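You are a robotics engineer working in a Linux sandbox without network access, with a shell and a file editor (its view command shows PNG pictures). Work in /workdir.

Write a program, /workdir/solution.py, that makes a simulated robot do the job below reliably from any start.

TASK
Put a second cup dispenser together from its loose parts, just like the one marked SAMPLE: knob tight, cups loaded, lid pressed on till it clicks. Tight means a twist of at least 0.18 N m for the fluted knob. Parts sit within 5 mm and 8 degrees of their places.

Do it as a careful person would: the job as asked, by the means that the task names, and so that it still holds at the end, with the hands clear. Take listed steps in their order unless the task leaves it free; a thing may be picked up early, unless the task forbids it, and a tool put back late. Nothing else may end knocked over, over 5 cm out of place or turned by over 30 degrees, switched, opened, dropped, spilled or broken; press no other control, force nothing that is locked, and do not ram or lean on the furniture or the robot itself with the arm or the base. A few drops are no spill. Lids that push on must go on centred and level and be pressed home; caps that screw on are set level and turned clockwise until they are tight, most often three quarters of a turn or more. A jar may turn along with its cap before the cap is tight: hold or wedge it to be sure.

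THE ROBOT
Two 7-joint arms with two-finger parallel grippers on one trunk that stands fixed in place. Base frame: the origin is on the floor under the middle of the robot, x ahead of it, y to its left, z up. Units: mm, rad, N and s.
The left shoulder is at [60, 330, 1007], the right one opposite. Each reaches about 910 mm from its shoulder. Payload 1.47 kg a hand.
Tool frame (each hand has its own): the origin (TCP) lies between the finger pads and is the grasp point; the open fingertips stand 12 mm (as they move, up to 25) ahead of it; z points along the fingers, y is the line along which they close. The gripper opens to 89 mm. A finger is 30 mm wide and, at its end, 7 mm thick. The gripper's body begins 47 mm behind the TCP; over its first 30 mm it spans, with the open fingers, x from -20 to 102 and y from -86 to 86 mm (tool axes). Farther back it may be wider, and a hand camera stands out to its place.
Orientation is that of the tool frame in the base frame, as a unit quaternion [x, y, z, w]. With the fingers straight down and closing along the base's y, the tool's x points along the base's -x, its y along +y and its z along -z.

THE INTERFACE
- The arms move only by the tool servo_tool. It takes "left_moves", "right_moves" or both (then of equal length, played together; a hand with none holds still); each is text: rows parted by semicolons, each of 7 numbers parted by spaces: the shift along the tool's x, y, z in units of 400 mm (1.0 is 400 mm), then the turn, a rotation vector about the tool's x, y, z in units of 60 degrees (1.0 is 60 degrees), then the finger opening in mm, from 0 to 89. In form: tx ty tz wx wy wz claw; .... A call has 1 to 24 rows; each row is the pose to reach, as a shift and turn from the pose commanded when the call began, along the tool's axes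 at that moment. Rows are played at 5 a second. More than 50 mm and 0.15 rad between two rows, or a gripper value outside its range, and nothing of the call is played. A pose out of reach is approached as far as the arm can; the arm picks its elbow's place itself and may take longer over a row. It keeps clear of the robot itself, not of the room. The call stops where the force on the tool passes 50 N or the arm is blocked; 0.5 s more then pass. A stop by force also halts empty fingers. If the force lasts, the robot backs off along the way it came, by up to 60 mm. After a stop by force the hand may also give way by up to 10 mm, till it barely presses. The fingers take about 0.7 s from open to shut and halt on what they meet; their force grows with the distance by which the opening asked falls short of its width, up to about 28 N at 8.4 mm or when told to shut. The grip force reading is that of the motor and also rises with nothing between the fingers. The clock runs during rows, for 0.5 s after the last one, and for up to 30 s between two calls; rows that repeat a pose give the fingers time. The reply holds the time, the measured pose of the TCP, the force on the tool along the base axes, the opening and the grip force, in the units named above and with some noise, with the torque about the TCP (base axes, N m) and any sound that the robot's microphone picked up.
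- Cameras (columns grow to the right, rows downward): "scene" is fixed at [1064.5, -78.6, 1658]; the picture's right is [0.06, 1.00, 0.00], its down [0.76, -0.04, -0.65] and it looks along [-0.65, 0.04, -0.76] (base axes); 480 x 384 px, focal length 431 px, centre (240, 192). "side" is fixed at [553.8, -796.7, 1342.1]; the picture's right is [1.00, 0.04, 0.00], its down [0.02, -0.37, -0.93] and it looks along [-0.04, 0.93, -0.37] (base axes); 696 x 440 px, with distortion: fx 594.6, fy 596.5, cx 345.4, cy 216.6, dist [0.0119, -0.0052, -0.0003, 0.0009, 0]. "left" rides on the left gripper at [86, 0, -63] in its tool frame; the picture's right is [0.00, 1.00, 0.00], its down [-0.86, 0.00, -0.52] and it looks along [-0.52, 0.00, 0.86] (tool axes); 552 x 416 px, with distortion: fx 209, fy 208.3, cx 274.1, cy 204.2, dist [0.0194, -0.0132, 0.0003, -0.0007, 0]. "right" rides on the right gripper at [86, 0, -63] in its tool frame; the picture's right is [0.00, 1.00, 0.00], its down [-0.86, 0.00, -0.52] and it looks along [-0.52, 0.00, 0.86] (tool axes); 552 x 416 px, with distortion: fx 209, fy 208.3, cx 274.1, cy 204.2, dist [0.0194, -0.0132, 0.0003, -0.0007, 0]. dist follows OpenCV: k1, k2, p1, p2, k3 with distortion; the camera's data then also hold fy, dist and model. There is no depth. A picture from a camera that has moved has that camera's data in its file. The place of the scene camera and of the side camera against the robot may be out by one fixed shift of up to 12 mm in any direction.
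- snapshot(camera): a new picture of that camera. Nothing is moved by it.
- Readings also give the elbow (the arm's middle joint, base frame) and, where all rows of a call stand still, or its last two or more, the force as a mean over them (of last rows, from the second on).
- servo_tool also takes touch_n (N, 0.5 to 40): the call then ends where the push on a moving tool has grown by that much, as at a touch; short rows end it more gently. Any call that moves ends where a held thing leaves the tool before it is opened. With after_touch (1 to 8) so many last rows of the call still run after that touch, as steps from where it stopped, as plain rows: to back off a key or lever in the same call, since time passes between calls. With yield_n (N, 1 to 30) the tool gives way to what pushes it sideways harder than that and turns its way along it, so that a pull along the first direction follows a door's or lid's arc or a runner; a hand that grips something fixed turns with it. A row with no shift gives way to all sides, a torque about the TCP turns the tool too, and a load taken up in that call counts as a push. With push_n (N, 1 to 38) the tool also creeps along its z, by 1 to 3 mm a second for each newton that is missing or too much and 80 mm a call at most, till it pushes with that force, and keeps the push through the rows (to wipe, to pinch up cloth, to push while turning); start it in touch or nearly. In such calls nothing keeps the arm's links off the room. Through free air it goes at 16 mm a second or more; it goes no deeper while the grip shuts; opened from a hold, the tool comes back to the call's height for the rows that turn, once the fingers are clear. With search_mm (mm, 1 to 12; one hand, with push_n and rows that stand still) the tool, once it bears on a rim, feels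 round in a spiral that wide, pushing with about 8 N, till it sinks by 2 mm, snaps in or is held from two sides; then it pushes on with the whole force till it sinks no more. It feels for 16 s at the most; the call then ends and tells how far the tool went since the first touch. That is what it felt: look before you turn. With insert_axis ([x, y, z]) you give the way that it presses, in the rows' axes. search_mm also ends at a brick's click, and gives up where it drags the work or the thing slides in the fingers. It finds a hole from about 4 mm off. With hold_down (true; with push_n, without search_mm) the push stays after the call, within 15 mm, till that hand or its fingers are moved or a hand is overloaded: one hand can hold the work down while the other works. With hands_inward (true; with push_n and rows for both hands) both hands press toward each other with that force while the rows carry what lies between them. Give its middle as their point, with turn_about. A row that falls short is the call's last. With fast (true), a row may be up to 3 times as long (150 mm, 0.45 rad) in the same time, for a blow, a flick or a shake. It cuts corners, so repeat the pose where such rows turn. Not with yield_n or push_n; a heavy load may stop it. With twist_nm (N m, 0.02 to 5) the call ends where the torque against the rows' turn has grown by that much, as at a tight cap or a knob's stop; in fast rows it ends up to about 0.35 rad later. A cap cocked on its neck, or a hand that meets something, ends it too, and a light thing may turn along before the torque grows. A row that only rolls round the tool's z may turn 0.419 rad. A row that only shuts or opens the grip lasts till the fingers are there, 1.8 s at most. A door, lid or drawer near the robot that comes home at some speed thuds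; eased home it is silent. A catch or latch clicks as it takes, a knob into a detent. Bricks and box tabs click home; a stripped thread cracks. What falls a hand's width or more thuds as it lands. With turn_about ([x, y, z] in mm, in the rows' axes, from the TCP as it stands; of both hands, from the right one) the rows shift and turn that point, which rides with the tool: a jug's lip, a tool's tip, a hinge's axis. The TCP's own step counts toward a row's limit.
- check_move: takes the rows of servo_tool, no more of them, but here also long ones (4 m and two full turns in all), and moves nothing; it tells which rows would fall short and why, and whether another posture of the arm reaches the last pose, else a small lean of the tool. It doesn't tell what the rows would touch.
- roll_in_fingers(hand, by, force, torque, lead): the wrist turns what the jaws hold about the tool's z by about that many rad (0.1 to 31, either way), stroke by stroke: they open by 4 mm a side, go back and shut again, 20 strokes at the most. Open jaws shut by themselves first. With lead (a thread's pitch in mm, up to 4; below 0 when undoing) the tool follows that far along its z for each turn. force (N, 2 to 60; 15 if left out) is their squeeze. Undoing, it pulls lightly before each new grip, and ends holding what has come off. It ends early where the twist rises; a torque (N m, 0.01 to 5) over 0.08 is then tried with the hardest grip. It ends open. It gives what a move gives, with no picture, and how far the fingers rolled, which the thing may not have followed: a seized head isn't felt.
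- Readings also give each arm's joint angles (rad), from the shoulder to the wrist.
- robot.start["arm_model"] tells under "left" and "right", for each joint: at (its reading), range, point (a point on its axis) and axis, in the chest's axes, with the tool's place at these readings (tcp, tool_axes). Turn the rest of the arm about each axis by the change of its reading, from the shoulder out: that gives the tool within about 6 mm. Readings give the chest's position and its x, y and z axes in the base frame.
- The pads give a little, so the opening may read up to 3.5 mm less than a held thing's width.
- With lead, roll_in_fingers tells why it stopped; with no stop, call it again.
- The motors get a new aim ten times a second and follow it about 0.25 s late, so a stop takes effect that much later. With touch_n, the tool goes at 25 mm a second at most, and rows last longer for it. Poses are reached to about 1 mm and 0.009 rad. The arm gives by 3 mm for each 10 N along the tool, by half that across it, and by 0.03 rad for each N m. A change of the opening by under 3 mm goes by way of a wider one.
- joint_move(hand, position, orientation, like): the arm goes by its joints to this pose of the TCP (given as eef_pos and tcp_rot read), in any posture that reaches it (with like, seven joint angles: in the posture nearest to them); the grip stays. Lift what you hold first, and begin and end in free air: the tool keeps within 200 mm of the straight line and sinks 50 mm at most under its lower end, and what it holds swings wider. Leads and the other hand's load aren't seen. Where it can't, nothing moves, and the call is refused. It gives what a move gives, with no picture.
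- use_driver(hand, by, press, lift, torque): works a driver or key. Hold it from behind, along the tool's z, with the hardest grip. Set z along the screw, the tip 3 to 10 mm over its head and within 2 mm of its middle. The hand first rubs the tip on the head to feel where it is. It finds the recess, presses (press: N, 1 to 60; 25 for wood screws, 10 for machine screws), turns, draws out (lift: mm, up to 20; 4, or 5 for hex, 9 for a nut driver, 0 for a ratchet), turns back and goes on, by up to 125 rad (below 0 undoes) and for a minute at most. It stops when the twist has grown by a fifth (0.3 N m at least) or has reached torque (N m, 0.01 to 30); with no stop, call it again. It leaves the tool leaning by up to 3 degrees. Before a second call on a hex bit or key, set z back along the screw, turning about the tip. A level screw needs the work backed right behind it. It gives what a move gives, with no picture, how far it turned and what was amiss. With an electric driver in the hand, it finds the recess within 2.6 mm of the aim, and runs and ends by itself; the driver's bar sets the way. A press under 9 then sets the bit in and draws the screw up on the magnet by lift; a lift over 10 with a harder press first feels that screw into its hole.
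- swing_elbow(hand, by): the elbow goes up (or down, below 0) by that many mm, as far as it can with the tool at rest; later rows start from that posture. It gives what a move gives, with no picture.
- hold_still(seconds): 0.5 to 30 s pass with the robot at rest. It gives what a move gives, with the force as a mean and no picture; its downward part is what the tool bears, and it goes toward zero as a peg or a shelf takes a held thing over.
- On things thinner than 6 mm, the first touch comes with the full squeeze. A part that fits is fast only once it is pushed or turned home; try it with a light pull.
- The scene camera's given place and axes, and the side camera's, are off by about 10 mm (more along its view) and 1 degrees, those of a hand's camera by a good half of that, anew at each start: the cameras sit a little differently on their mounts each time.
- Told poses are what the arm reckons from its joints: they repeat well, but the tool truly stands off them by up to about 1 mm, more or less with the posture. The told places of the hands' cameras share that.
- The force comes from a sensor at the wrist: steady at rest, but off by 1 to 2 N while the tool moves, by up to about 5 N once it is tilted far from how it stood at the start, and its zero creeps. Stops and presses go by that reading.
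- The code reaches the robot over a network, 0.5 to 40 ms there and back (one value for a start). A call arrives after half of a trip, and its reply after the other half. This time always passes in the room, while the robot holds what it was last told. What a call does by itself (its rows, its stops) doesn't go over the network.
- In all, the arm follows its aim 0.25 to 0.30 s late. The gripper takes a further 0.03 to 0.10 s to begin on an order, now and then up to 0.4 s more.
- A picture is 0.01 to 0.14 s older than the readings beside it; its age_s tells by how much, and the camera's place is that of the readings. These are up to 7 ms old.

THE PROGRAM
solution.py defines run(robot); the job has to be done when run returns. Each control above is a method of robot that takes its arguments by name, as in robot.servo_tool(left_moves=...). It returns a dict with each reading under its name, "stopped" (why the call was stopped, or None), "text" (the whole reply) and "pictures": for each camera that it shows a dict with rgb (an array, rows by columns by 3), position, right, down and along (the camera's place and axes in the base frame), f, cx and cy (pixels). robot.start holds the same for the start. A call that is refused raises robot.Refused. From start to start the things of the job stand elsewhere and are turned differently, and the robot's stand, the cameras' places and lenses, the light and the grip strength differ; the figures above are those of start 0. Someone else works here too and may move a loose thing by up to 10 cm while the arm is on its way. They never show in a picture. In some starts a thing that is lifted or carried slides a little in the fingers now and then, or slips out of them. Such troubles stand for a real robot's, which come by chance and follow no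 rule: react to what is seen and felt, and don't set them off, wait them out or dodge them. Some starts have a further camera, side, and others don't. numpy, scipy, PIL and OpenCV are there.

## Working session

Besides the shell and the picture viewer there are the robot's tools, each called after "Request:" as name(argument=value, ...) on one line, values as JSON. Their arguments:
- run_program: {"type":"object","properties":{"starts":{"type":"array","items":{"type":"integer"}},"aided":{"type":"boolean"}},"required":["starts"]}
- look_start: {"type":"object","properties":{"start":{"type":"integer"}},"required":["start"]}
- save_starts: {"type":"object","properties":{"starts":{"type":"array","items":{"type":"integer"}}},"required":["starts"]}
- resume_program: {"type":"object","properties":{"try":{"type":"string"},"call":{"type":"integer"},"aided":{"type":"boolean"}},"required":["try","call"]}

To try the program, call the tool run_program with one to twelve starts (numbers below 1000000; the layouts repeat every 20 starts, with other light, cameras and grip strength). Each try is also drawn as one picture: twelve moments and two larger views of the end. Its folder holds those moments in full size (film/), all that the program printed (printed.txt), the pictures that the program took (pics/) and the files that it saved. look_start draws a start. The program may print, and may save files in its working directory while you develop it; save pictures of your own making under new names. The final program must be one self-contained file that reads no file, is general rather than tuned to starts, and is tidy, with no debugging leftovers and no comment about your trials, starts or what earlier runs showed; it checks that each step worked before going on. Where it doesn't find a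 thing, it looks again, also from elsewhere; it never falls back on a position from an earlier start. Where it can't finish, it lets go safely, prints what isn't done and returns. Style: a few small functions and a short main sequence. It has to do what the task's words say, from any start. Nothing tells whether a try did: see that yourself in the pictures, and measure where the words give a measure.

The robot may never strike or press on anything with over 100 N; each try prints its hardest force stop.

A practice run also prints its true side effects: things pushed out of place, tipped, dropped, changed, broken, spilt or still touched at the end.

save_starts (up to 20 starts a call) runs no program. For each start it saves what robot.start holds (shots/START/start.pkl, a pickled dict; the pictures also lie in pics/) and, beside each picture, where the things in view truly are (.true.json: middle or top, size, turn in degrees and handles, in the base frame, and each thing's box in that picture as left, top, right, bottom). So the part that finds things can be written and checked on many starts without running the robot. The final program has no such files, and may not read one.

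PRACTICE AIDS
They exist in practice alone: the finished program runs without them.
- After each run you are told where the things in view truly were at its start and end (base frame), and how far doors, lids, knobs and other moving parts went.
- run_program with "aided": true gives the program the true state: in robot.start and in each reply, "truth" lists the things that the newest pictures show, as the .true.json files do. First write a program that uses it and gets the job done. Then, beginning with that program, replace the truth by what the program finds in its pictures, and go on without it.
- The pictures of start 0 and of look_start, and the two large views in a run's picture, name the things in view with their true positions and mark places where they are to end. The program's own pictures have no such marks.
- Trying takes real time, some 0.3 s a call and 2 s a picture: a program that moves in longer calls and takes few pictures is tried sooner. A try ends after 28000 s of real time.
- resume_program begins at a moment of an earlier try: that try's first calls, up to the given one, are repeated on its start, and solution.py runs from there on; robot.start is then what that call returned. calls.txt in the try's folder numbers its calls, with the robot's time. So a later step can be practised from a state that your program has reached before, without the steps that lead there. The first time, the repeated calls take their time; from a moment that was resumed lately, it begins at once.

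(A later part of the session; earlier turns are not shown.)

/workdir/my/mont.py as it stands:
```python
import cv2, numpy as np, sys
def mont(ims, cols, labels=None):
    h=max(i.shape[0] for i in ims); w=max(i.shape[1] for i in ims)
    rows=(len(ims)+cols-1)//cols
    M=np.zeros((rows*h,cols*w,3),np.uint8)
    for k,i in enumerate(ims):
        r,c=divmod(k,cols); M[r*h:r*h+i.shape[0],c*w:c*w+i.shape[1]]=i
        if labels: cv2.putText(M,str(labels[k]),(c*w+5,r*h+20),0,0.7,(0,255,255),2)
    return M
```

View /workdir/my/samples.png

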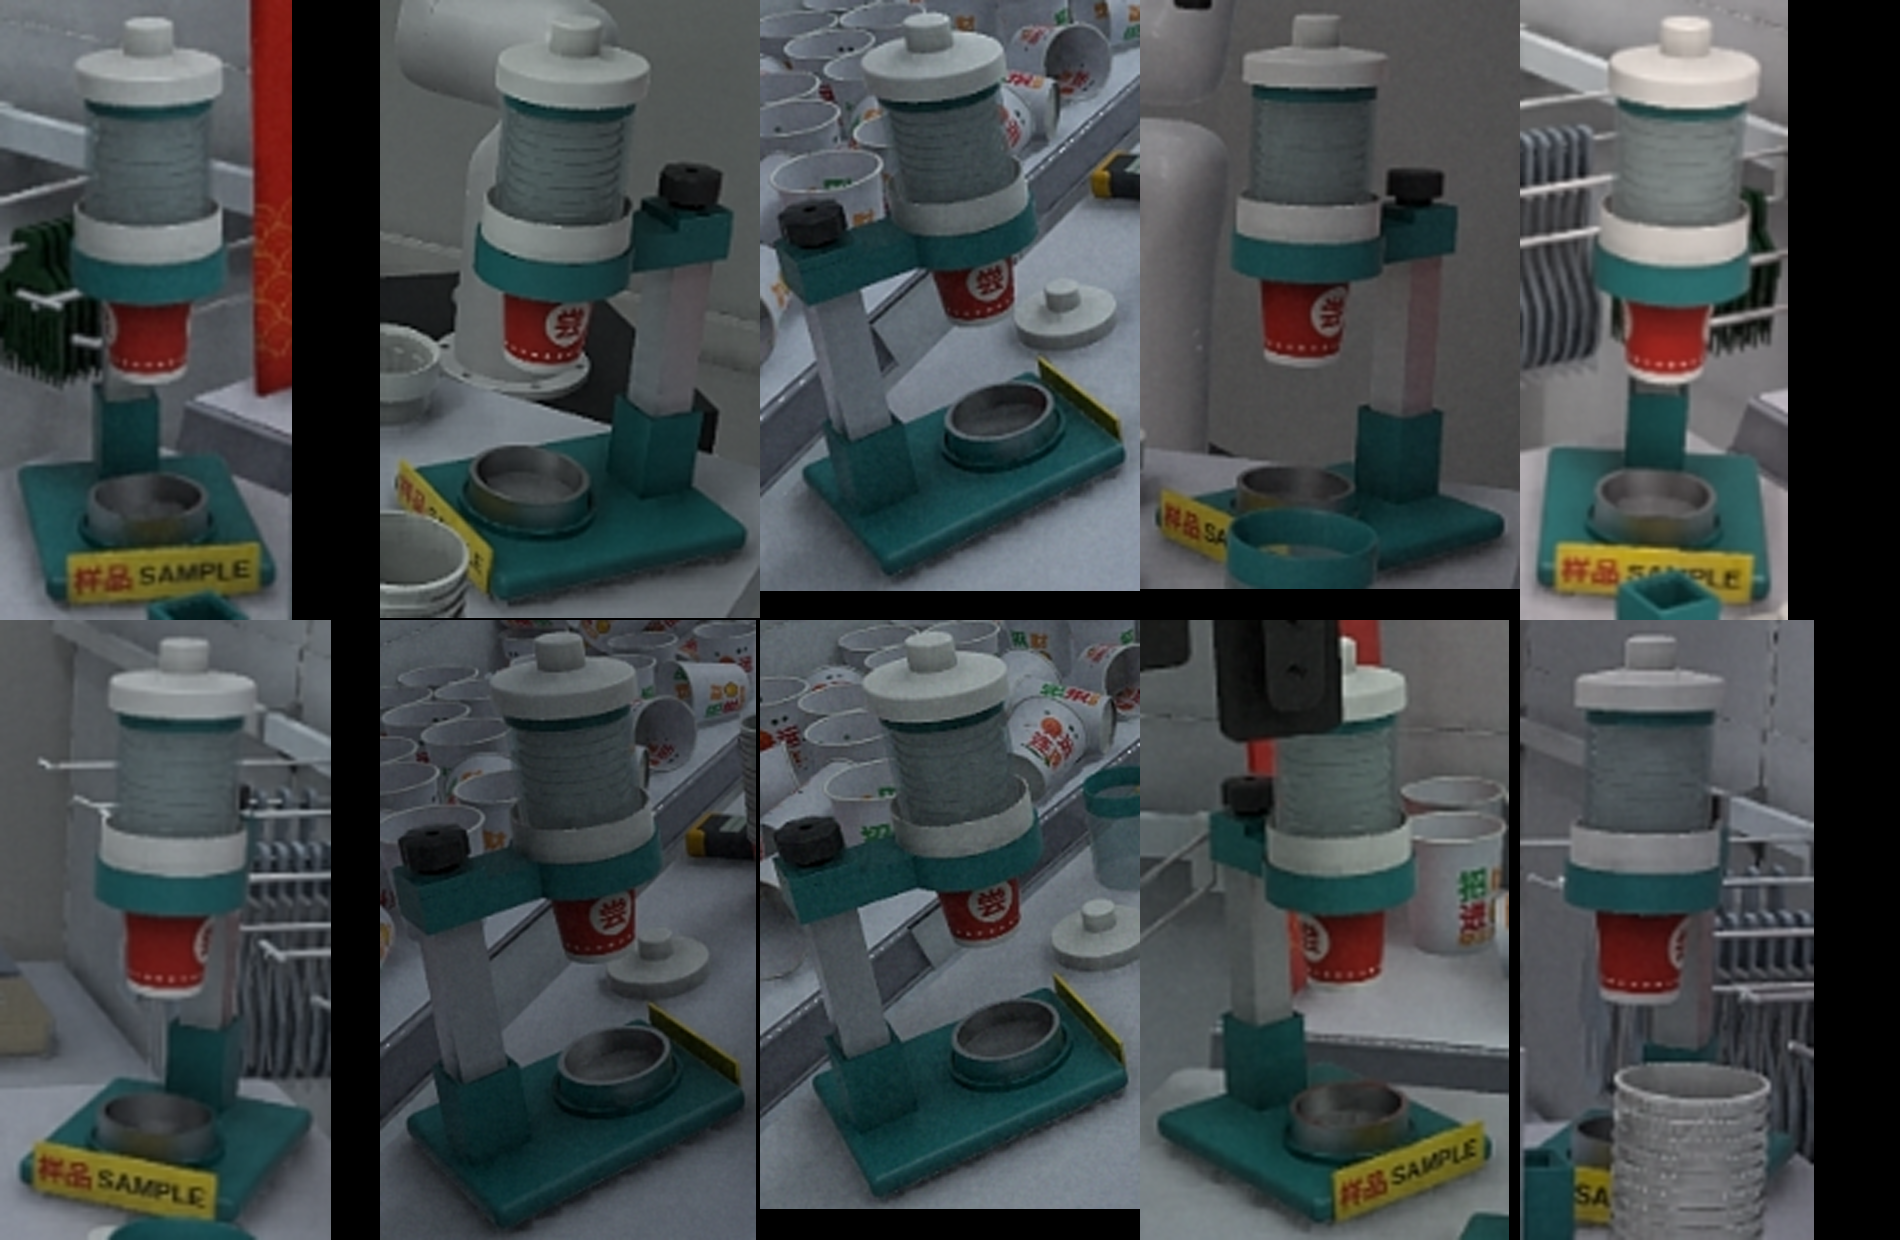

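Request:
look_start(start=14)

```text
time_s: 0.0
left_eef_pos: [358.7, 156.7, 1233.1]
left_tcp_rot: [0.0, 1.0, 0.0, 0.0]
left_ft_force: [0.0, 0.0, 0.0]
left_ft_torque: [0.0, 0.0, 0.0]
left_grip_width: 88.8
left_gripper_force: 0.1
left_joint angles: [0.801, -0.3, -0.199, 1.555, -0.061, 1.878, -2.55]
left_elbow: [42.0, 364.0, 1302.0]
right_eef_pos: [361.5, -150.0, 1144.6]
right_tcp_rot: [0.0, 1.0, 0.0, 0.0]
right_ft_force: [0.0, 0.0, 0.0]
right_ft_torque: [0.0, 0.0, 0.0]
right_grip_width: 88.8
right_gripper_force: 0.1
right_joint angles: [1.115, -0.44, -0.417, 1.909, -0.173, 1.639, -2.419]
right_elbow: [43.2, -412.0, 1293.0]
chest position: [-0.0, 0.0, 1006.9]
chest axes: [[1.0, -0.0002, 0.0], [0.0002, 1.0, 0.0], [0.0, 0.0, 1.0]]
pictures: runs/002_start14/pics/000_scene.png, runs/002_start14/pics/000_right.png, runs/002_start14/pics/000_left.png, runs/002_start14/pics/000_side.png
```

View /workdir/runs/002_start14/pics/000_side.png

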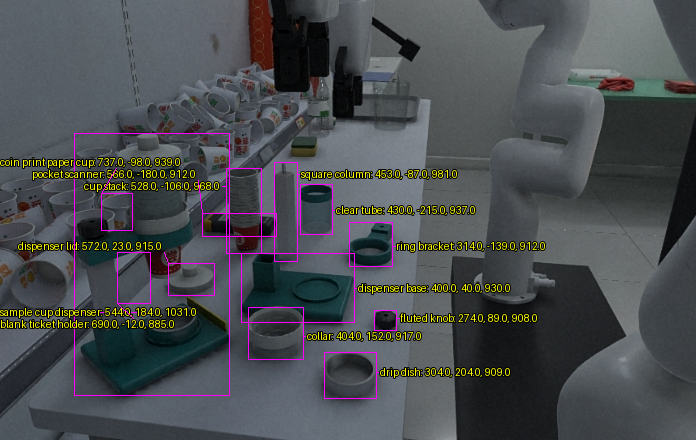

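View /workdir/shots/14/pics/000_left.png

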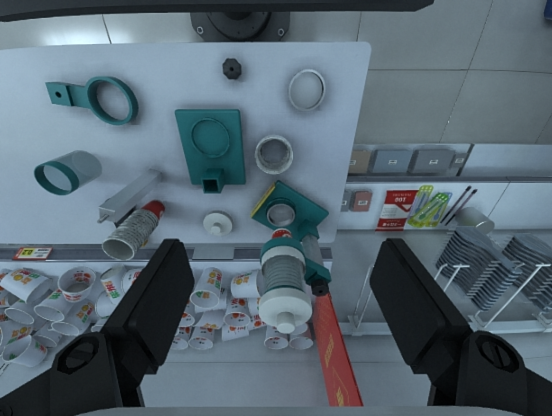

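```bash
cd /workdir && cat > my/lib0.py <<'E'
import numpy as np, cv2, pickle, time
from scipy.spatial.transform import Rotation as Rot
UP=np.array([0,0,1.0])
def tool_R(heading, tilt=0.0):
    """camera side (tool x) toward heading (deg); fingers lean by tilt (deg) toward heading"""
    h,t=np.radians([heading,tilt])
    d=np.array([np.cos(h),np.sin(h),0])
    x=d*np.cos(t)+UP*np.sin(t); z=d*np.sin(t)-UP*np.cos(t)
    return np.column_stack([x,np.cross(z,x),z])
LOG=[]
class Arm:
    def __init__(s,robot,side):
        s.robot,s.side=robot,side; s.take(robot.start); s.grip=s.width if s.width>80 else 0
    def take(s,r):
        s.r=r; k=s.side
        if k+'_eef_pos' not in r: return r
        s.p=np.array(r[k+'_eef_pos'],float); s.R=Rot.from_quat(r[k+'_tcp_rot']).as_matrix()
        s.q=np.array(r[k+'_joint angles']); s.width=r[k+'_grip_width']; s.F=np.array(r[k+'_ft_force']); s.T=np.array(r[k+'_ft_torque'])
        return r
    def rows(s,poses,grip):
        out=[]
        for p,R in poses:
            t=s.R.T@(p-s.p)/400; w=Rot.from_matrix(s.R.T@R).as_rotvec()/np.radians(60)
            out.append(' '.join(f'{v:.5f}' for v in [*t,*w])+f' {grip:.1f}')
        return ';'.join(out)
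    def servo(s,poses,**kw):
        r=s.robot.servo_tool(**{s.side+'_moves':s.rows(poses,s.grip)},**kw)
        s.take(r)
        if r['stopped']: print(s.side,'STOP',r['stopped'])
        return r
    def go(s,p=None,R=None,grip=None,step=45,hold=0,**kw):
        p=s.p if p is None else np.array(p,float); R=s.R if R is None else R
        if grip is not None: s.grip=grip
        p0,R0=s.p,s.R
        w=Rot.from_matrix(R0.T@R).as_rotvec()
        n=int(max(1,np.ceil(np.linalg.norm(p-p0)/step),np.ceil(np.linalg.norm(w)/0.14)))
        poses=[(p0+(p-p0)*k/n,R0@Rot.from_rotvec(w*k/n).as_matrix()) for k in range(1,n+1)]+[(p,R)]*hold
        for i in range(0,len(poses),20):
            r=s.servo(poses[i:i+20],**kw)
            if r['stopped']: break
        return r
    def turn(s,h0,h1,p=None,tilt=0,tilt0=0):
        p0=s.p; p=s.p if p is None else np.array(p,float)
        n=int(max(1,np.ceil(np.linalg.norm(p-p0)/45),np.ceil(np.hypot(h1-h0,tilt-tilt0)/7.5)))
        poses=[(p0+(p-p0)*k/n,tool_R(h0+(h1-h0)*k/n,tilt0+(tilt-tilt0)*k/n)) for k in range(1,n+1)]
        for i in range(0,len(poses),20):
            r=s.servo(poses[i:i+20])
        return r
    def say(s,tag=''):
        print(f"{tag:12s} {s.side[0]} t={s.r.get('time_s')} p={s.p} F={s.F} T={s.T} w={s.width} gf={s.r.get(s.side+'_gripper_force')} q={np.round(s.q,2)}")
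    def snap(s,tag='',cam=None):
        r=s.robot.snapshot(camera=cam or s.side)
        pic=r['pictures'][cam or s.side]
        LOG.append(dict(tag=tag,cam=cam or s.side,pic=pic,p=s.p,R=s.R,q=s.q,width=s.width,truth=r.get('truth'),keys={k:v for k,v in r.items() if k not in('pictures','truth')}))
        return pic
def save():
    pickle.dump(LOG,open('log.pkl','wb'))
def truth(r):
    t=r['truth']
    if isinstance(t,dict): t=t.get('things',t)
    return {x['name']:x for x in t}
E
cat > my/e1.py <<'E'
def run(robot):
    print(robot.start['truth'])
    T=truth(robot.start)
    L,Rr=Arm(robot,'left'),Arm(robot,'right')
    t0=time.time()
    r=Rr.go([250,-400,1250]); print(r['text'], list(r.keys()), list(r['pictures'].keys()), time.time()-t0)
    print(robot.check_move(left_moves='0 0 0 0 0 2.5 89')['text'])
    print(robot.check_move(left_moves='0 0 0 0 0 -2.5 89')['text'])
    print(robot.check_move(left_moves='-1.5 0 0 0 0 0 89'))
    L.go([380,120,1260]); L.say()
    L.snap('a')
    print(LOG[-1]['keys'])
    L.turn(180,90); L.say(); L.snap('b')
    L.turn(90,0); L.say(); L.snap('c')
    L.turn(0,-40,[420,40,1200],tilt=30); L.say(); L.snap('d')
    save()
E
cat my/lib0.py my/e1.py > solution.py
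```

```text
(no output)
```

Request:
run_program(starts=[14], aided=true)

```text
start 14: the program crashed; ended at 8 s after 11 calls; force stops 0; side effects: none; picture: runs/003_start14/film.png
truly, at the start (base frame, mm): dispenser base middle [400.0, 40.0, 930.0], turned -90.0 degrees; drip dish middle [304.0, 204.0, 909.0], turned -63.0 degrees; square column middle [453.0, -87.0, 981.0], turned -109.0 degrees; ring bracket middle [314.0, -139.0, 912.0], turned 170.0 degrees; collar middle [404.0, 152.0, 917.0], turned -81.0 degrees; clear tube middle [430.0, -215.0, 937.0], turned 64.0 degrees; cup stack middle [528.0, -106.0, 968.0], turned 64.0 degrees; fluted knob middle [274.0, 89.0, 908.0], turned 44.0 degrees; dispenser lid middle [572.0, 23.0, 915.0], turned -107.0 degrees; scanner power key middle [535.0, -180.0, 924.0], slid to -0.0 (shut 0.0, open 2.0); sample cup dispenser middle [544.0, 184.0, 1031.0], turned -35.0 degrees; scan key middle [567.0, -180.0, 924.0], slid to -0.0 (shut 0.0, open 2.0); pocket scanner middle [566.0, -180.0, 912.0], turned -90.0 degrees; orange print paper cup middle [734.0, -181.0, 931.0], turned -160.0 degrees; coin print paper cup middle [737.0, -98.0, 939.0], turned -15.0 degrees; blank ticket holder middle [690.0, -12.0, 885.0], slid to 0.0 (shut 0.0, open 1533.0)
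truly, at the end (base frame, mm): dispenser base middle [400.0, 40.0, 930.0], turned -90.0 degrees; drip dish middle [304.0, 204.0, 909.0], turned -63.0 degrees; square column middle [453.0, -87.0, 981.0], turned -109.0 degrees; ring bracket middle [314.0, -139.0, 912.0], turned 170.0 degrees; collar middle [404.0, 152.0, 917.0], turned -81.0 degrees; clear tube middle [430.0, -215.0, 937.0], turned 64.0 degrees; cup stack middle [528.0, -106.0, 968.0], turned 64.0 degrees; fluted knob middle [274.0, 89.0, 908.0], turned 44.0 degrees; dispenser lid middle [572.0, 23.0, 915.0], turned -107.0 degrees; sample cup dispenser middle [544.0, 184.0, 1031.0], turned -35.0 degrees
truly, parts that move: scanner power key slides from 0 (shut) to 2 (open) mm: -0 at the start, -0 to -0 on the way, -0 at the end; scan key slides from 0 (shut) to 2 (open) mm: -0 at the start, -0 to -0 on the way, -0 at the end; blank ticket holder slides from 0 (shut) to 1533 (open) mm: 0 at the start, 0 to 0 on the way, 0 at the end
oot_top_z': [900.0, 918.0]}, {'name': 'square column', 'centre': [453.0, -87.0, 981.0], 'size': [22.0, 22.0, 162.0], 'yaw': -109.0, 'tilt': 0, 'foot_top_z': [900.0, 1062.0]}, {'name': 'ring bracket', 'centre': [314.0, -139.0, 912.0], 'size': [72.0, 123.0, 24.0], 'yaw': 170.0, 'tilt': 0, 'foot_top_z': [900.0, 924.0]}, {'name': 'collar', 'centre': [404.0, 152.0, 917.0], 'size': [67.0, 67.0, 35.0], 'yaw': -81.0, 'tilt': 0, 'foot_top_z': [900.0, 935.0]}, {'name': 'clear tube', 'centre': [430.0, -215.0, 937.0], 'size': [58.0, 58.0, 75.0], 'yaw': 64.0, 'tilt': 0, 'foot_top_z': [900.0, 975.0]}, {'name': 'cup stack', 'centre': [528.0, -106.0, 968.0], 'size': [50.0, 50.0, 136.0], 'yaw': 64.0, 'tilt': 0, 'foot_top_z': [900.0, 1036.0]}, {'name': 'fluted knob', 'centre': [274.0, 89.0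, 908.0], 'size': [28.0, 28.0, 17.0], 'yaw': 44.0, 'tilt': 0, 'foot_top_z': [900.0, 917.0]}, {'name': 'dispenser lid', 'centre': [572.0, 23.0, 915.0], 'size': [66.0, 66.0, 30.0], 'yaw': -107.0, 'tilt': 0, 'foot_top_z': [900.0, 930.0]}, {'name': 'sample cup dispenser', 'centre': [544.0, 184.0, 1031.0], 'size': [110.0, 142.0, 262.0], 'yaw': -35.0, 'tilt': 0, 'foot_top_z': [900.0, 1162.0]}], 'pictures': {}}
             l t=2.9 p=[ 380.   120.2 1260.4] F=[-0.1  0.5  0.3] T=[-0.06 -0.01  0.01] w=88.8 gf=0.1 q=[ 0.81 -0.11 -0.2   1.29 -0.02  1.96 -2.54]
{'stopped': None, 'text': 'taken', 'taken': ''}
             l t=7.4 p=[ 379.3  120.2 1259.2] F=[0.1 0.1 0.1] T=[-0.02  0.02  0.  ] w=88.8 gf=0.0 q=[ 3.06 -1.07 -0.5   1.13 -1.3   2.69 -3.06]
             l t=8.1 p=[ 378.6  120.8 1258.2] F=[-0.1  0.2  0.1] T=[-0.03  0.    0.  ] w=88.8 gf=0.0 q=[ 3.06 -1.07 -0.5   1.14 -1.29  2.69 -3.06]
Traceback (most recent call last):
  File "solution.py", line 76, in run
    L.turn(0,-40,[420,40,1200],tilt=30); L.say(); L.snap('d')
    ~~~~~~^^^^^^^^^^^^^^^^^^^^^^^^^^^^^
  File "solution.py", line 47, in turn
    r=s.servo(poses[i:i+20])
  File "solution.py", line 27, in servo
    r=s.robot.servo_tool(**{s.side+'_moves':s.rows(poses,s.grip)},**kw)
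Refused: row 1 steps farther than a row can; nothing moved
```

```bash
cd /workdir && ls -R runs/003_start14; cut -c1-900 runs/003_start14/printed.txt | sed -n 2,70p; cat runs/003_start14/calls.txt | cut -c1-200
```

```text
runs/003_start14:
calls.txt
film
film.png
pics
printed.txt
solution.py

runs/003_start14/film:
00_0s.png
01_0s.png
02_0s.png
03_7s.png
04_7s.png
05_7s.png
06_7s.png
07_7s.png
08_7s.png
09_8s.png
10_8s.png
11_8s.png

runs/003_start14/pics:
000_left.json
000_left.png
000_right.json
000_right.png
000_scene.json
000_scene.png
000_side.json
000_side.png
006_left.json
006_left.png
009_left.json
009_left.png
011_left.json
011_left.png
time_s: 2.0
left_eef_pos: [358.8, 156.9, 1233.0]
left_tcp_rot: [0.0, 1.0, 0.0, 0.0]
left_ft_force: [0.2, 0.1, 0.0]
left_ft_torque: [-0.01, 0.03, 0.01]
left_grip_width: 88.8
left_gripper_force: 0.0
left_joint angles: [0.801, -0.298, -0.201, 1.555, -0.061, 1.878, -2.55]
left_elbow: [42.0, 364.0, 1302.0]
right_eef_pos: [250.2, -400.0, 1249.2]
right_tcp_rot: [0.0, 1.0, 0.002, 0.001]
right_ft_force: [0.2, 0.1, 0.0]
right_ft_torque: [-0.01, 0.04, 0.01]
right_grip_width: 88.8
right_gripper_force: 0.1
right_joint angles: [0.96, -0.89, -0.405, 1.717, -0.396, 2.231, -2.695]
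right_elbow: [-36.0, -504.0, 1228.9]
right joints allow a turn about the tool's z of: [6.283, -1.222]
chest position: [0.1, 0.1, 1006.9]
chest axes: [[1.0, -0.0001, -0.0001], [0.0001, 1.0, -0.0001], [0.0001, 0.0001, 1.0]] ['stopped', 'text', 'time_s', 'left_eef_pos', 'left_tcp_rot', 'left_ft_force', 'left_ft_torque', 'left_grip_width', 'left_gripper_force', 'left_joint angles', 'left_elbow', 'right_eef_pos', 'right_tcp_rot', 'right_ft_force', 'right_ft_torque', 'right_grip_width', 'right_gripper_force', 'right_joint angles', 'right_elbow', "right joints allow a turn about the tool's z of", 'chest position', 'chest axes', 'truth', 'pictures'] [] 2.313405752182007
left hand would fall short: row 1 (row 1: the arm would meet the robot's body; short by 0.0 mm and 0.977 rad; another posture of the arm reaches the last pose)
every row is in reach
{'stopped': None, 'text': 'left hand would fall short: row 1 (row 1: the arm is stretched; short by 407.0 mm and 0.0 rad; no clear posture reaches the last pose from here)', 'left hand would fall short': 'row 1 (row 1: the arm is stretched; short by 407.0 mm and 0.0 rad; no clear posture reaches the last pose from here)', 'truth': [{'name': 'dispenser base', 'centre': [400.0, 40.0, 930.0], 'size': [110.0, 140.0, 61.0], 'yaw': -90.0, 'tilt': 0, 'foot_top_z': [900.0, 961.0]}, {'name': 'drip dish', 'centre': [304.0, 204.0, 909.0], 'size': [58.0, 58.0, 18.0], 'yaw': -63.0, 'tilt': 0, 'foot_top_z': [900.0, 918.0]}, {'name': 'square column', 'centre': [453.0, -87.0, 981.0], 'size': [22.0, 22.0, 162.0], 'yaw': -109.0, 'tilt': 0, 'foot_top_z': [900.0, 1062.0]}, {'name': 'ring bracket', 'centre': [314.0, -139.0, 912.0], 'size': [72.0, 123.0, 24.0], 'yaw': 170.0, 'tilt': 0, 'foot_top_z': [900.0, 9
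             l t=2.9 p=[ 380.   120.2 1260.4] F=[-0.1  0.5  0.3] T=[-0.06 -0.01  0.01] w=88.8 gf=0.1 q=[ 0.81 -0.11 -0.2   1.29 -0.02  1.96 -2.54]
{'stopped': None, 'text': 'taken', 'taken': ''}
             l t=7.4 p=[ 379.3  120.2 1259.2] F=[0.1 0.1 0.1] T=[-0.02  0.02  0.  ] w=88.8 gf=0.0 q=[ 3.06 -1.07 -0.5   1.13 -1.3   2.69 -3.06]
             l t=8.1 p=[ 378.6  120.8 1258.2] F=[-0.1  0.2  0.1] T=[-0.03  0.    0.  ] w=88.8 gf=0.0 q=[ 3.06 -1.07 -0.5   1.14 -1.29  2.69 -3.06]
Traceback (most recent call last):
  File "solution.py", line 76, in run
    L.turn(0,-40,[420,40,1200],tilt=30); L.say(); L.snap('d')
    ~~~~~~^^^^^^^^^^^^^^^^^^^^^^^^^^^^^
  File "solution.py", line 47, in turn
    r=s.servo(poses[i:i+20])
  File "solution.py", line 27, in servo
    r=s.robot.servo_tool(**{s.side+'_moves':s.rows(poses,s.grip)},**kw)
Refused: row 1 steps farther than a row can; nothing moved
1 2.0 s servo_tool
2 2.0 s check_move
3 2.0 s check_move
4 2.0 s check_move
5 2.9 s servo_tool
6 2.9 s snapshot
7 7.4 s servo_tool
8 7.4 s snapshot
9 8.1 s servo_tool
10 8.1 s snapshot
```

View /workdir/runs/003_start14/film.png

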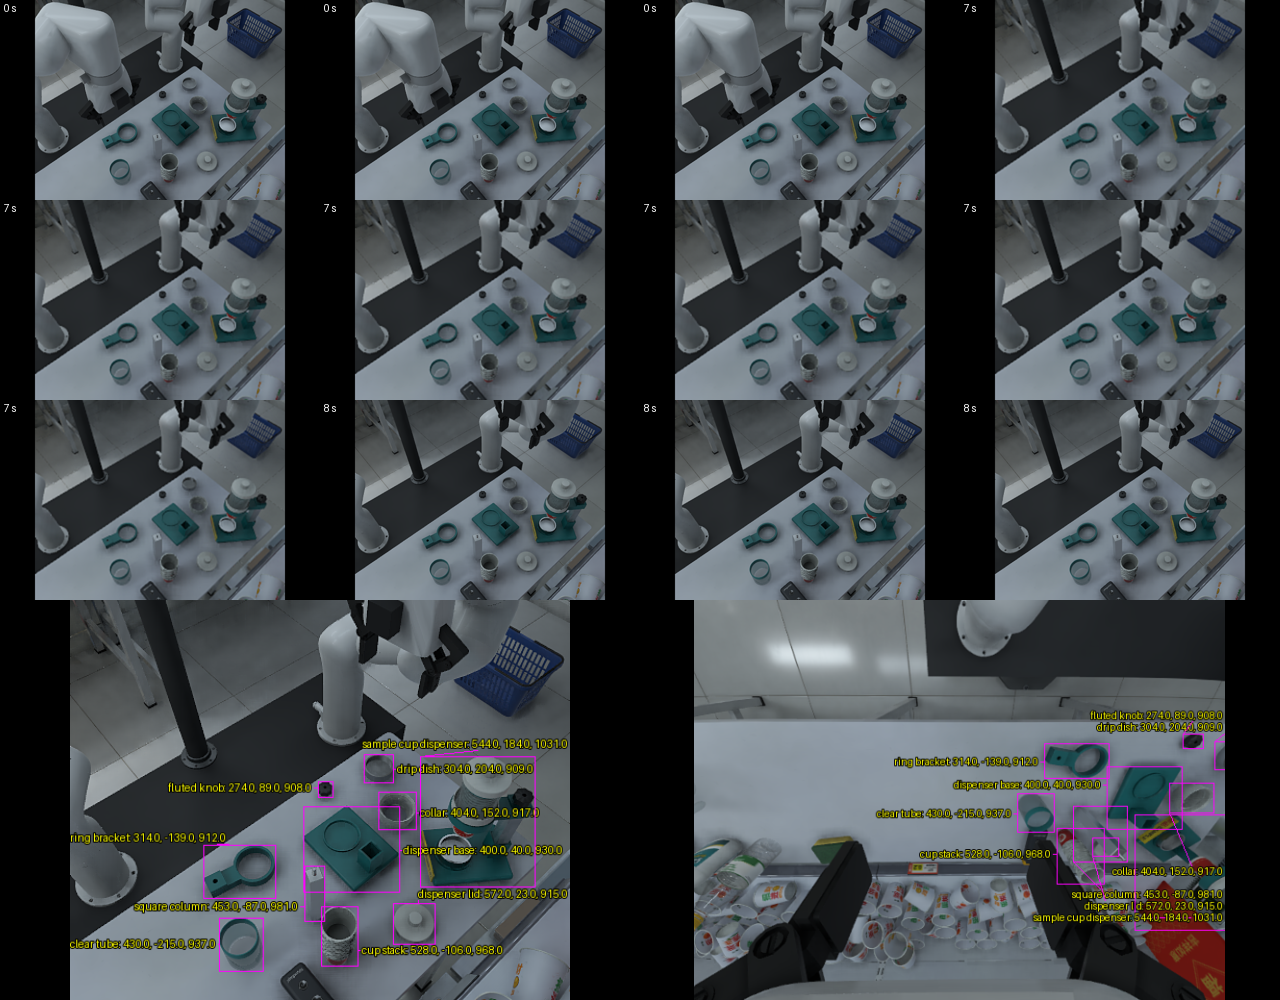

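```bash
cd /workdir && cat >> my/lib0.py <<'E'
def rodr(a,t):
    K=np.array([[0,-a[2],a[1]],[a[2],0,-a[0]],[-a[1],a[0],0]])
    return np.eye(3)+np.sin(t)*K+(1-np.cos(t))*K@K
class Kin:
    def __init__(s,start,side):
        m=start['arm_model'][side]; C=np.array(start['chest axes']).T; o=np.array(start['chest position'])
        s.at=np.array(m['at']); s.lo,s.hi=np.array(m['range']).T
        s.pt=np.array(m['point'])@C.T+o; s.ax=np.array(m['axis'])@C.T; s.ax/=np.linalg.norm(s.ax,axis=1)[:,None]
        s.tcp=C@m['tcp']+o; s.R0=C@np.array(m['tool_axes']).T
    def fk(s,q):
        R=np.eye(3); t=np.zeros(3); P=[];A=[]
        for pt,ax,d in zip(s.pt,s.ax,q-s.at):
            P.append(R@pt+t); A.append(R@ax)
            Ri=rodr(ax,d); t=t+R@(pt-Ri@pt); R=R@Ri
        return R@s.tcp+t,R@s.R0,np.array(P),np.array(A)
    def ik(s,p,R,q):
        q=np.array(q,float)
        for _ in range(60):
            pp,RR,P,A=s.fk(q)
            e=np.r_[(p-pp)/300,cv2.Rodrigues(R@RR.T)[0].ravel()]
            if np.linalg.norm(e)<1e-3: return q
            J=np.vstack([np.cross(A,pp-P).T/300,A.T])
            dq=J.T@np.linalg.solve(J@J.T+1e-3*np.eye(6),e)
            q=np.clip(q+dq*min(1,0.4/np.abs(dq).max()),s.lo+0.05,s.hi-0.05)
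        return None
def hand_pts(w):
    tip=12+np.sqrt(55**2-(35.5-(89-w)/2)**2)-42
    g=lambda xs,ys,zs: np.array(np.meshgrid(xs,ys,zs)).reshape(3,-1).T
    return np.vstack([g([-15,0,15],[-w/2-7,-w/2,w/2,w/2+7],np.linspace(-40,tip,6)),
      g([-20,20],[-w/2-40,w/2+40],[-40,-25]),
      g(np.linspace(-25,25,3),np.linspace(-86,86,11),[-47,-77]),g(np.linspace(30,105,6),[-30,0,30],[-47,-77,-100])])
def clearance(p,R,w,T,skip=()):
    P=hand_pts(w)@R.T+p; best=(P[:,2].min()-900+15)
    for n,t in T.items():
        if n in skip or 'size' not in t: continue
        a=np.radians(t['yaw']); c,s_=np.cos(a),np.sin(a)
        d=P-np.array(t['centre']); l=np.c_[d[:,0]*c+d[:,1]*s_,-d[:,0]*s_+d[:,1]*c,d[:,2]]
        best=min(best,np.linalg.norm(np.maximum(np.abs(l)-np.array(t['size'])/2,0),axis=1).min())
    return best
E
cat > my/e2.py <<'E'
def run(robot):
    T=truth(robot.start)
    L,Rr=Arm(robot,'left'),Arm(robot,'right')
    Rr.go([300,-330,1260]); L.go([380,200,1260])
    L.turn(180,330,[420,200,1260]); L.say()
    Rr.turn(180,30,[420,-250,1260]); Rr.say()
    # hands look at each other
    Rr.turn(30,-60,[420,-100,1200]); Rr.say(); Rr.snap('other')
    L.turn(330,360,[420,200,1260]); Rr.snap('other2')
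    L.go(grip=20,hold=4); Rr.snap('other3'); L.snap('closed20'); L.go(grip=89,hold=4)
    L.turn(360,270,[420,200,1260]); Rr.snap('other4')
    Rr.turn(-60,30,[300,-400,1260])
    arms={'L':[L,270,0],'R':[Rr,30,0]}
    for k,names in [('L',['dispenser base','collar','drip dish','fluted knob','dispenser lid','sample cup dispenser']),('R',['ring bracket','clear tube','square column','cup stack'])]:
        A=arms[k][0]; K=Kin(robot.start,A.side)
        for n in names:
            t=T[n]; c=np.array(t['centre']); top=t['foot_top_z'][1]
            rad=np.degrees(np.arctan2(*(c-K.pt[0])[1::-1]))+(360 if k=='L' else 0)
            for dh,tilt in [(-100,0),(0,25),(100,0)]:
                h=rad+dh; R=tool_R(h,tilt)
                for up in range(30,300,10):
                    p=np.array([c[0],c[1],top])-R[:,2]*up
                    if all(clearance(p+UP*z,R,89,T)>12 for z in range(0,200,20)): break
                if K.ik(p,R,A.q) is None: print('no ik',n,dh); continue
                A.turn(arms[k][1],h,[p[0],p[1],1240],tilt,arms[k][2]); arms[k][1:]=[h,tilt]
                A.go(p,R,hold=1); A.say(n[:12]); A.snap(n)
                A.go([p[0],p[1],1240],R)
        A.turn(arms[k][1],330 if k=='L' else 30,[330,330 if k=='L' else -330,1260],0,arms[k][2])
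    save()
E
cat my/lib0.py my/e2.py > solution.py
```

```text
(no output)
```

Request:
run_program(starts=[14], aided=true)

```text
start 14: the program ran to its end; ended at 166 s after 97 calls; force stops 0; side effects: none; picture: runs/004_start14/film.png
truly, at the start (base frame, mm): dispenser base middle [400.0, 40.0, 930.0], turned -90.0 degrees; drip dish middle [304.0, 204.0, 909.0], turned -63.0 degrees; square column middle [453.0, -87.0, 981.0], turned -109.0 degrees; ring bracket middle [314.0, -139.0, 912.0], turned 170.0 degrees; collar middle [404.0, 152.0, 917.0], turned -81.0 degrees; clear tube middle [430.0, -215.0, 937.0], turned 64.0 degrees; cup stack middle [528.0, -106.0, 968.0], turned 64.0 degrees; fluted knob middle [274.0, 89.0, 908.0], turned 44.0 degrees; dispenser lid middle [572.0, 23.0, 915.0], turned -107.0 degrees; scanner power key middle [535.0, -180.0, 924.0], slid to -0.0 (shut 0.0, open 2.0); sample cup dispenser middle [544.0, 184.0, 1031.0], turned -35.0 degrees; scan key middle [567.0, -180.0, 924.0], slid to -0.0 (shut 0.0, open 2.0); pocket scanner middle [566.0, -180.0, 912.0], turned -90.0 degrees; orange print paper cup middle [734.0, -181.0, 931.0], turned -160.0 degrees; coin print paper cup middle [737.0, -98.0, 939.0], turned -15.0 degrees; blank ticket holder middle [690.0, -12.0, 885.0], slid to 0.0 (shut 0.0, open 1533.0)
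truly, at the end (base frame, mm): dispenser base middle [400.0, 40.0, 930.0], turned -90.0 degrees; drip dish middle [304.0, 204.0, 909.0], turned -63.0 degrees; square column middle [453.0, -87.0, 981.0], turned -109.0 degrees; ring bracket middle [314.0, -139.0, 912.0], turned 170.0 degrees; collar middle [404.0, 152.0, 917.0], turned -81.0 degrees; clear tube middle [430.0, -215.0, 937.0], turned 64.0 degrees; cup stack middle [528.0, -106.0, 968.0], turned 64.0 degrees; fluted knob middle [274.0, 89.0, 908.0], turned 44.0 degrees; dispenser lid middle [572.0, 23.0, 915.0], turned -107.0 degrees; sample cup dispenser middle [544.0, 184.0, 1031.0], turned -35.0 degrees; scanner power key middle [535.0, -180.0, 924.0], slid to -0.0 (shut 0.0, open 2.0); scan key middle [567.0, -180.0, 924.0], slid to -0.0 (shut 0.0, open 2.0); pocket scanner middle [566.0, -180.0, 912.0], turned -90.0 degrees
truly, parts that move: scanner power key slides from 0 (shut) to 2 (open) mm: -0 at the start, -0 to -0 on the way, -0 at the end; scan key slides from 0 (shut) to 2 (open) mm: -0 at the start, -0 to -0 on the way, -0 at the end; blank ticket holder slides from 0 (shut) to 1533 (open) mm: 0 at the start, 0 to 0 on the way, 0 at the end
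0. ] T=[0.   0.03 0.  ] w=88.8 gf=0.1 q=[ 0.06 -0.25  0.34  1.66  0.08  1.72  1.67]
no ik drip dish -100
drip dish    l t=62.6 p=[292.  210.2 945. ] F=[ 0.2 -0.3  0. ] T=[0.02 0.02 0.02] w=88.8 gf=0.1 q=[ 0.51 -1.26 -0.04  3.08 -0.05  0.89  0.04]
drip dish    l t=70.0 p=[304.2 204.4 947.3] F=[ 0.2 -0.3  0.2] T=[0.03 0.04 0.01] w=88.8 gf=0.1 q=[-0.02 -0.76  0.44  2.68  0.31  1.19  1.46]
no ik fluted knob -100
fluted knob  l t=78.0 p=[264.6  98.7 943.3] F=[ 0.4 -0.3 -0.3] T=[0.02 0.05 0.  ] w=88.8 gf=0.0 q=[ 0.71 -0.94  0.16  2.98  0.22  0.67 -0.15]
fluted knob  l t=85.2 p=[273.   89.9 986.9] F=[0.2 0.1 0. ] T=[-0.01  0.02  0.01] w=88.8 gf=0.1 q=[ 0.15 -0.64  0.57  2.46  0.34  1.26  1.42]
no ik dispenser lid -100
dispenser li l t=91.0 p=[ 466.7   85.7 1192.4] F=[ 0.2 -0.2  0. ] T=[0.02 0.03 0.  ] w=88.8 gf=0.1 q=[ 0.26 -0.33  0.22  1.87  0.1   1.14 -0.08]
dispenser li l t=96.4 p=[ 571.9   23.6 1130.2] F=[ 0.   0.  -0.1] T=[-0.01  0.01  0.  ] w=88.8 gf=0.1 q=[ 0.4   0.59  0.29  0.76 -0.16  1.8   1.81]
no ik sample cup dispenser -100
no ik sample cup dispenser 0
no ik sample cup dispenser 100
ring bracket r t=106.4 p=[ 315.2 -139.6  954.1] F=[-0.1 -0.1  0.1] T=[ 0.01 -0.02  0.  ] w=88.8 gf=0.2 q=[ 0.32 -0.54  0.29  2.56  0.16  1.1   1.6 ]
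ring bracket r t=113.8 p=[ 299.3 -149.9  960. ] F=[ 0.1 -0.1  0.2] T=[-0.01  0.04  0.01] w=88.8 gf=0.0 q=[ 0.73 -1.01 -0.09  2.96 -0.12  0.76  0.09]
ring bracket r t=121.2 p=[ 315.1 -139.4  954.3] F=[ 0.1 -0.1  0.1] T=[ 0.01  0.02 -0.02] w=88.8 gf=0.1 q=[ 1.27 -0.61 -0.55  2.54 -0.34  1.15 -1.45]
no ik clear tube -100
clear tube   r t=129.0 p=[ 418.6 -218.5 1002.2] F=[ 0.2 -0.3 -0.1] T=[0.04 0.03 0.03] w=88.8 gf=0.0 q=[ 0.63 -0.7  -0.31  2.67 -0.34  0.73  0.26]
clear tube   r t=136.0 p=[ 430.2 -214.7 1005. ] F=[ 0.1 -0.3 -0.1] T=[ 0.04  0.04 -0.01] w=88.8 gf=0.0 q=[ 1.11 -0.4  -0.7   2.23 -0.27  1.24 -1.5 ]
no ik square column -100
square colum r t=142.2 p=[ 442.   -94.5 1088.4] F=[ 0.2 -0.1  0.3] T=[0.   0.05 0.  ] w=88.8 gf=0.0 q=[ 0.94 -0.46 -0.32  2.26 -0.22  0.89  0.16]
square colum r t=148.4 p=[ 452.9  -86.4 1091. ] F=[0.  0.1 0.4] T=[-0.02  0.01 -0.01] w=88.8 gf=0.1 q=[ 1.03 -0.06 -0.46  1.74 -0.03  1.45 -1.72]
no ik cup stack -100
cup stack    r t=154.8 p=[ 516.5 -113.6 1062.8] F=[ 0.4 -0.4  0.3] T=[0.04 0.07 0.02] w=88.8 gf=0.0 q=[ 1.05 -0.27 -0.55  2.15 -0.21  0.79  0.15]
cup stack    r t=160.9 p=[ 525.9 -106.2 1065.5] F=[ 0.2 -0.2  0.2] T=[0.03 0.03 0.  ] w=88.8 gf=0.0 q=[ 0.96  0.16 -0.57  1.59  0.09  1.42 -1.81]
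```

```bash
cd /workdir && ls runs/004_start14; python3 - <<'E'
import sys; sys.path.insert(0,'my')
from mont import *
import pickle
L=pickle.load(open('runs/004_start14/log.pkl','rb'))
print([(i,l['tag']) for i,l in enumerate(L)])
ims=[l['pic']['rgb'][:,:,::-1] for l in L]
cv2.imwrite('my/a.png',mont(ims[:12],3,[f"{i} {l['tag']}" for i,l in enumerate(L)]))
cv2.imwrite('my/b.png',mont(ims[12:24],3,[f"{i} {l['tag']}" for i,l in enumerate(L)][12:]))
E
```

```text
calls.txt
film
film.png
log.pkl
pics
printed.txt
solution.py
[(0, 'other'), (1, 'other2'), (2, 'other3'), (3, 'closed20'), (4, 'other4'), (5, 'dispenser base'), (6, 'dispenser base'), (7, 'dispenser base'), (8, 'collar'), (9, 'collar'), (10, 'drip dish'), (11, 'drip dish'), (12, 'fluted knob'), (13, 'fluted knob'), (14, 'dispenser lid'), (15, 'dispenser lid'), (16, 'ring bracket'), (17, 'ring bracket'), (18, 'ring bracket'), (19, 'clear tube'), (20, 'clear tube'), (21, 'square column'), (22, 'square column'), (23, 'cup stack'), (24, 'cup stack')]
```

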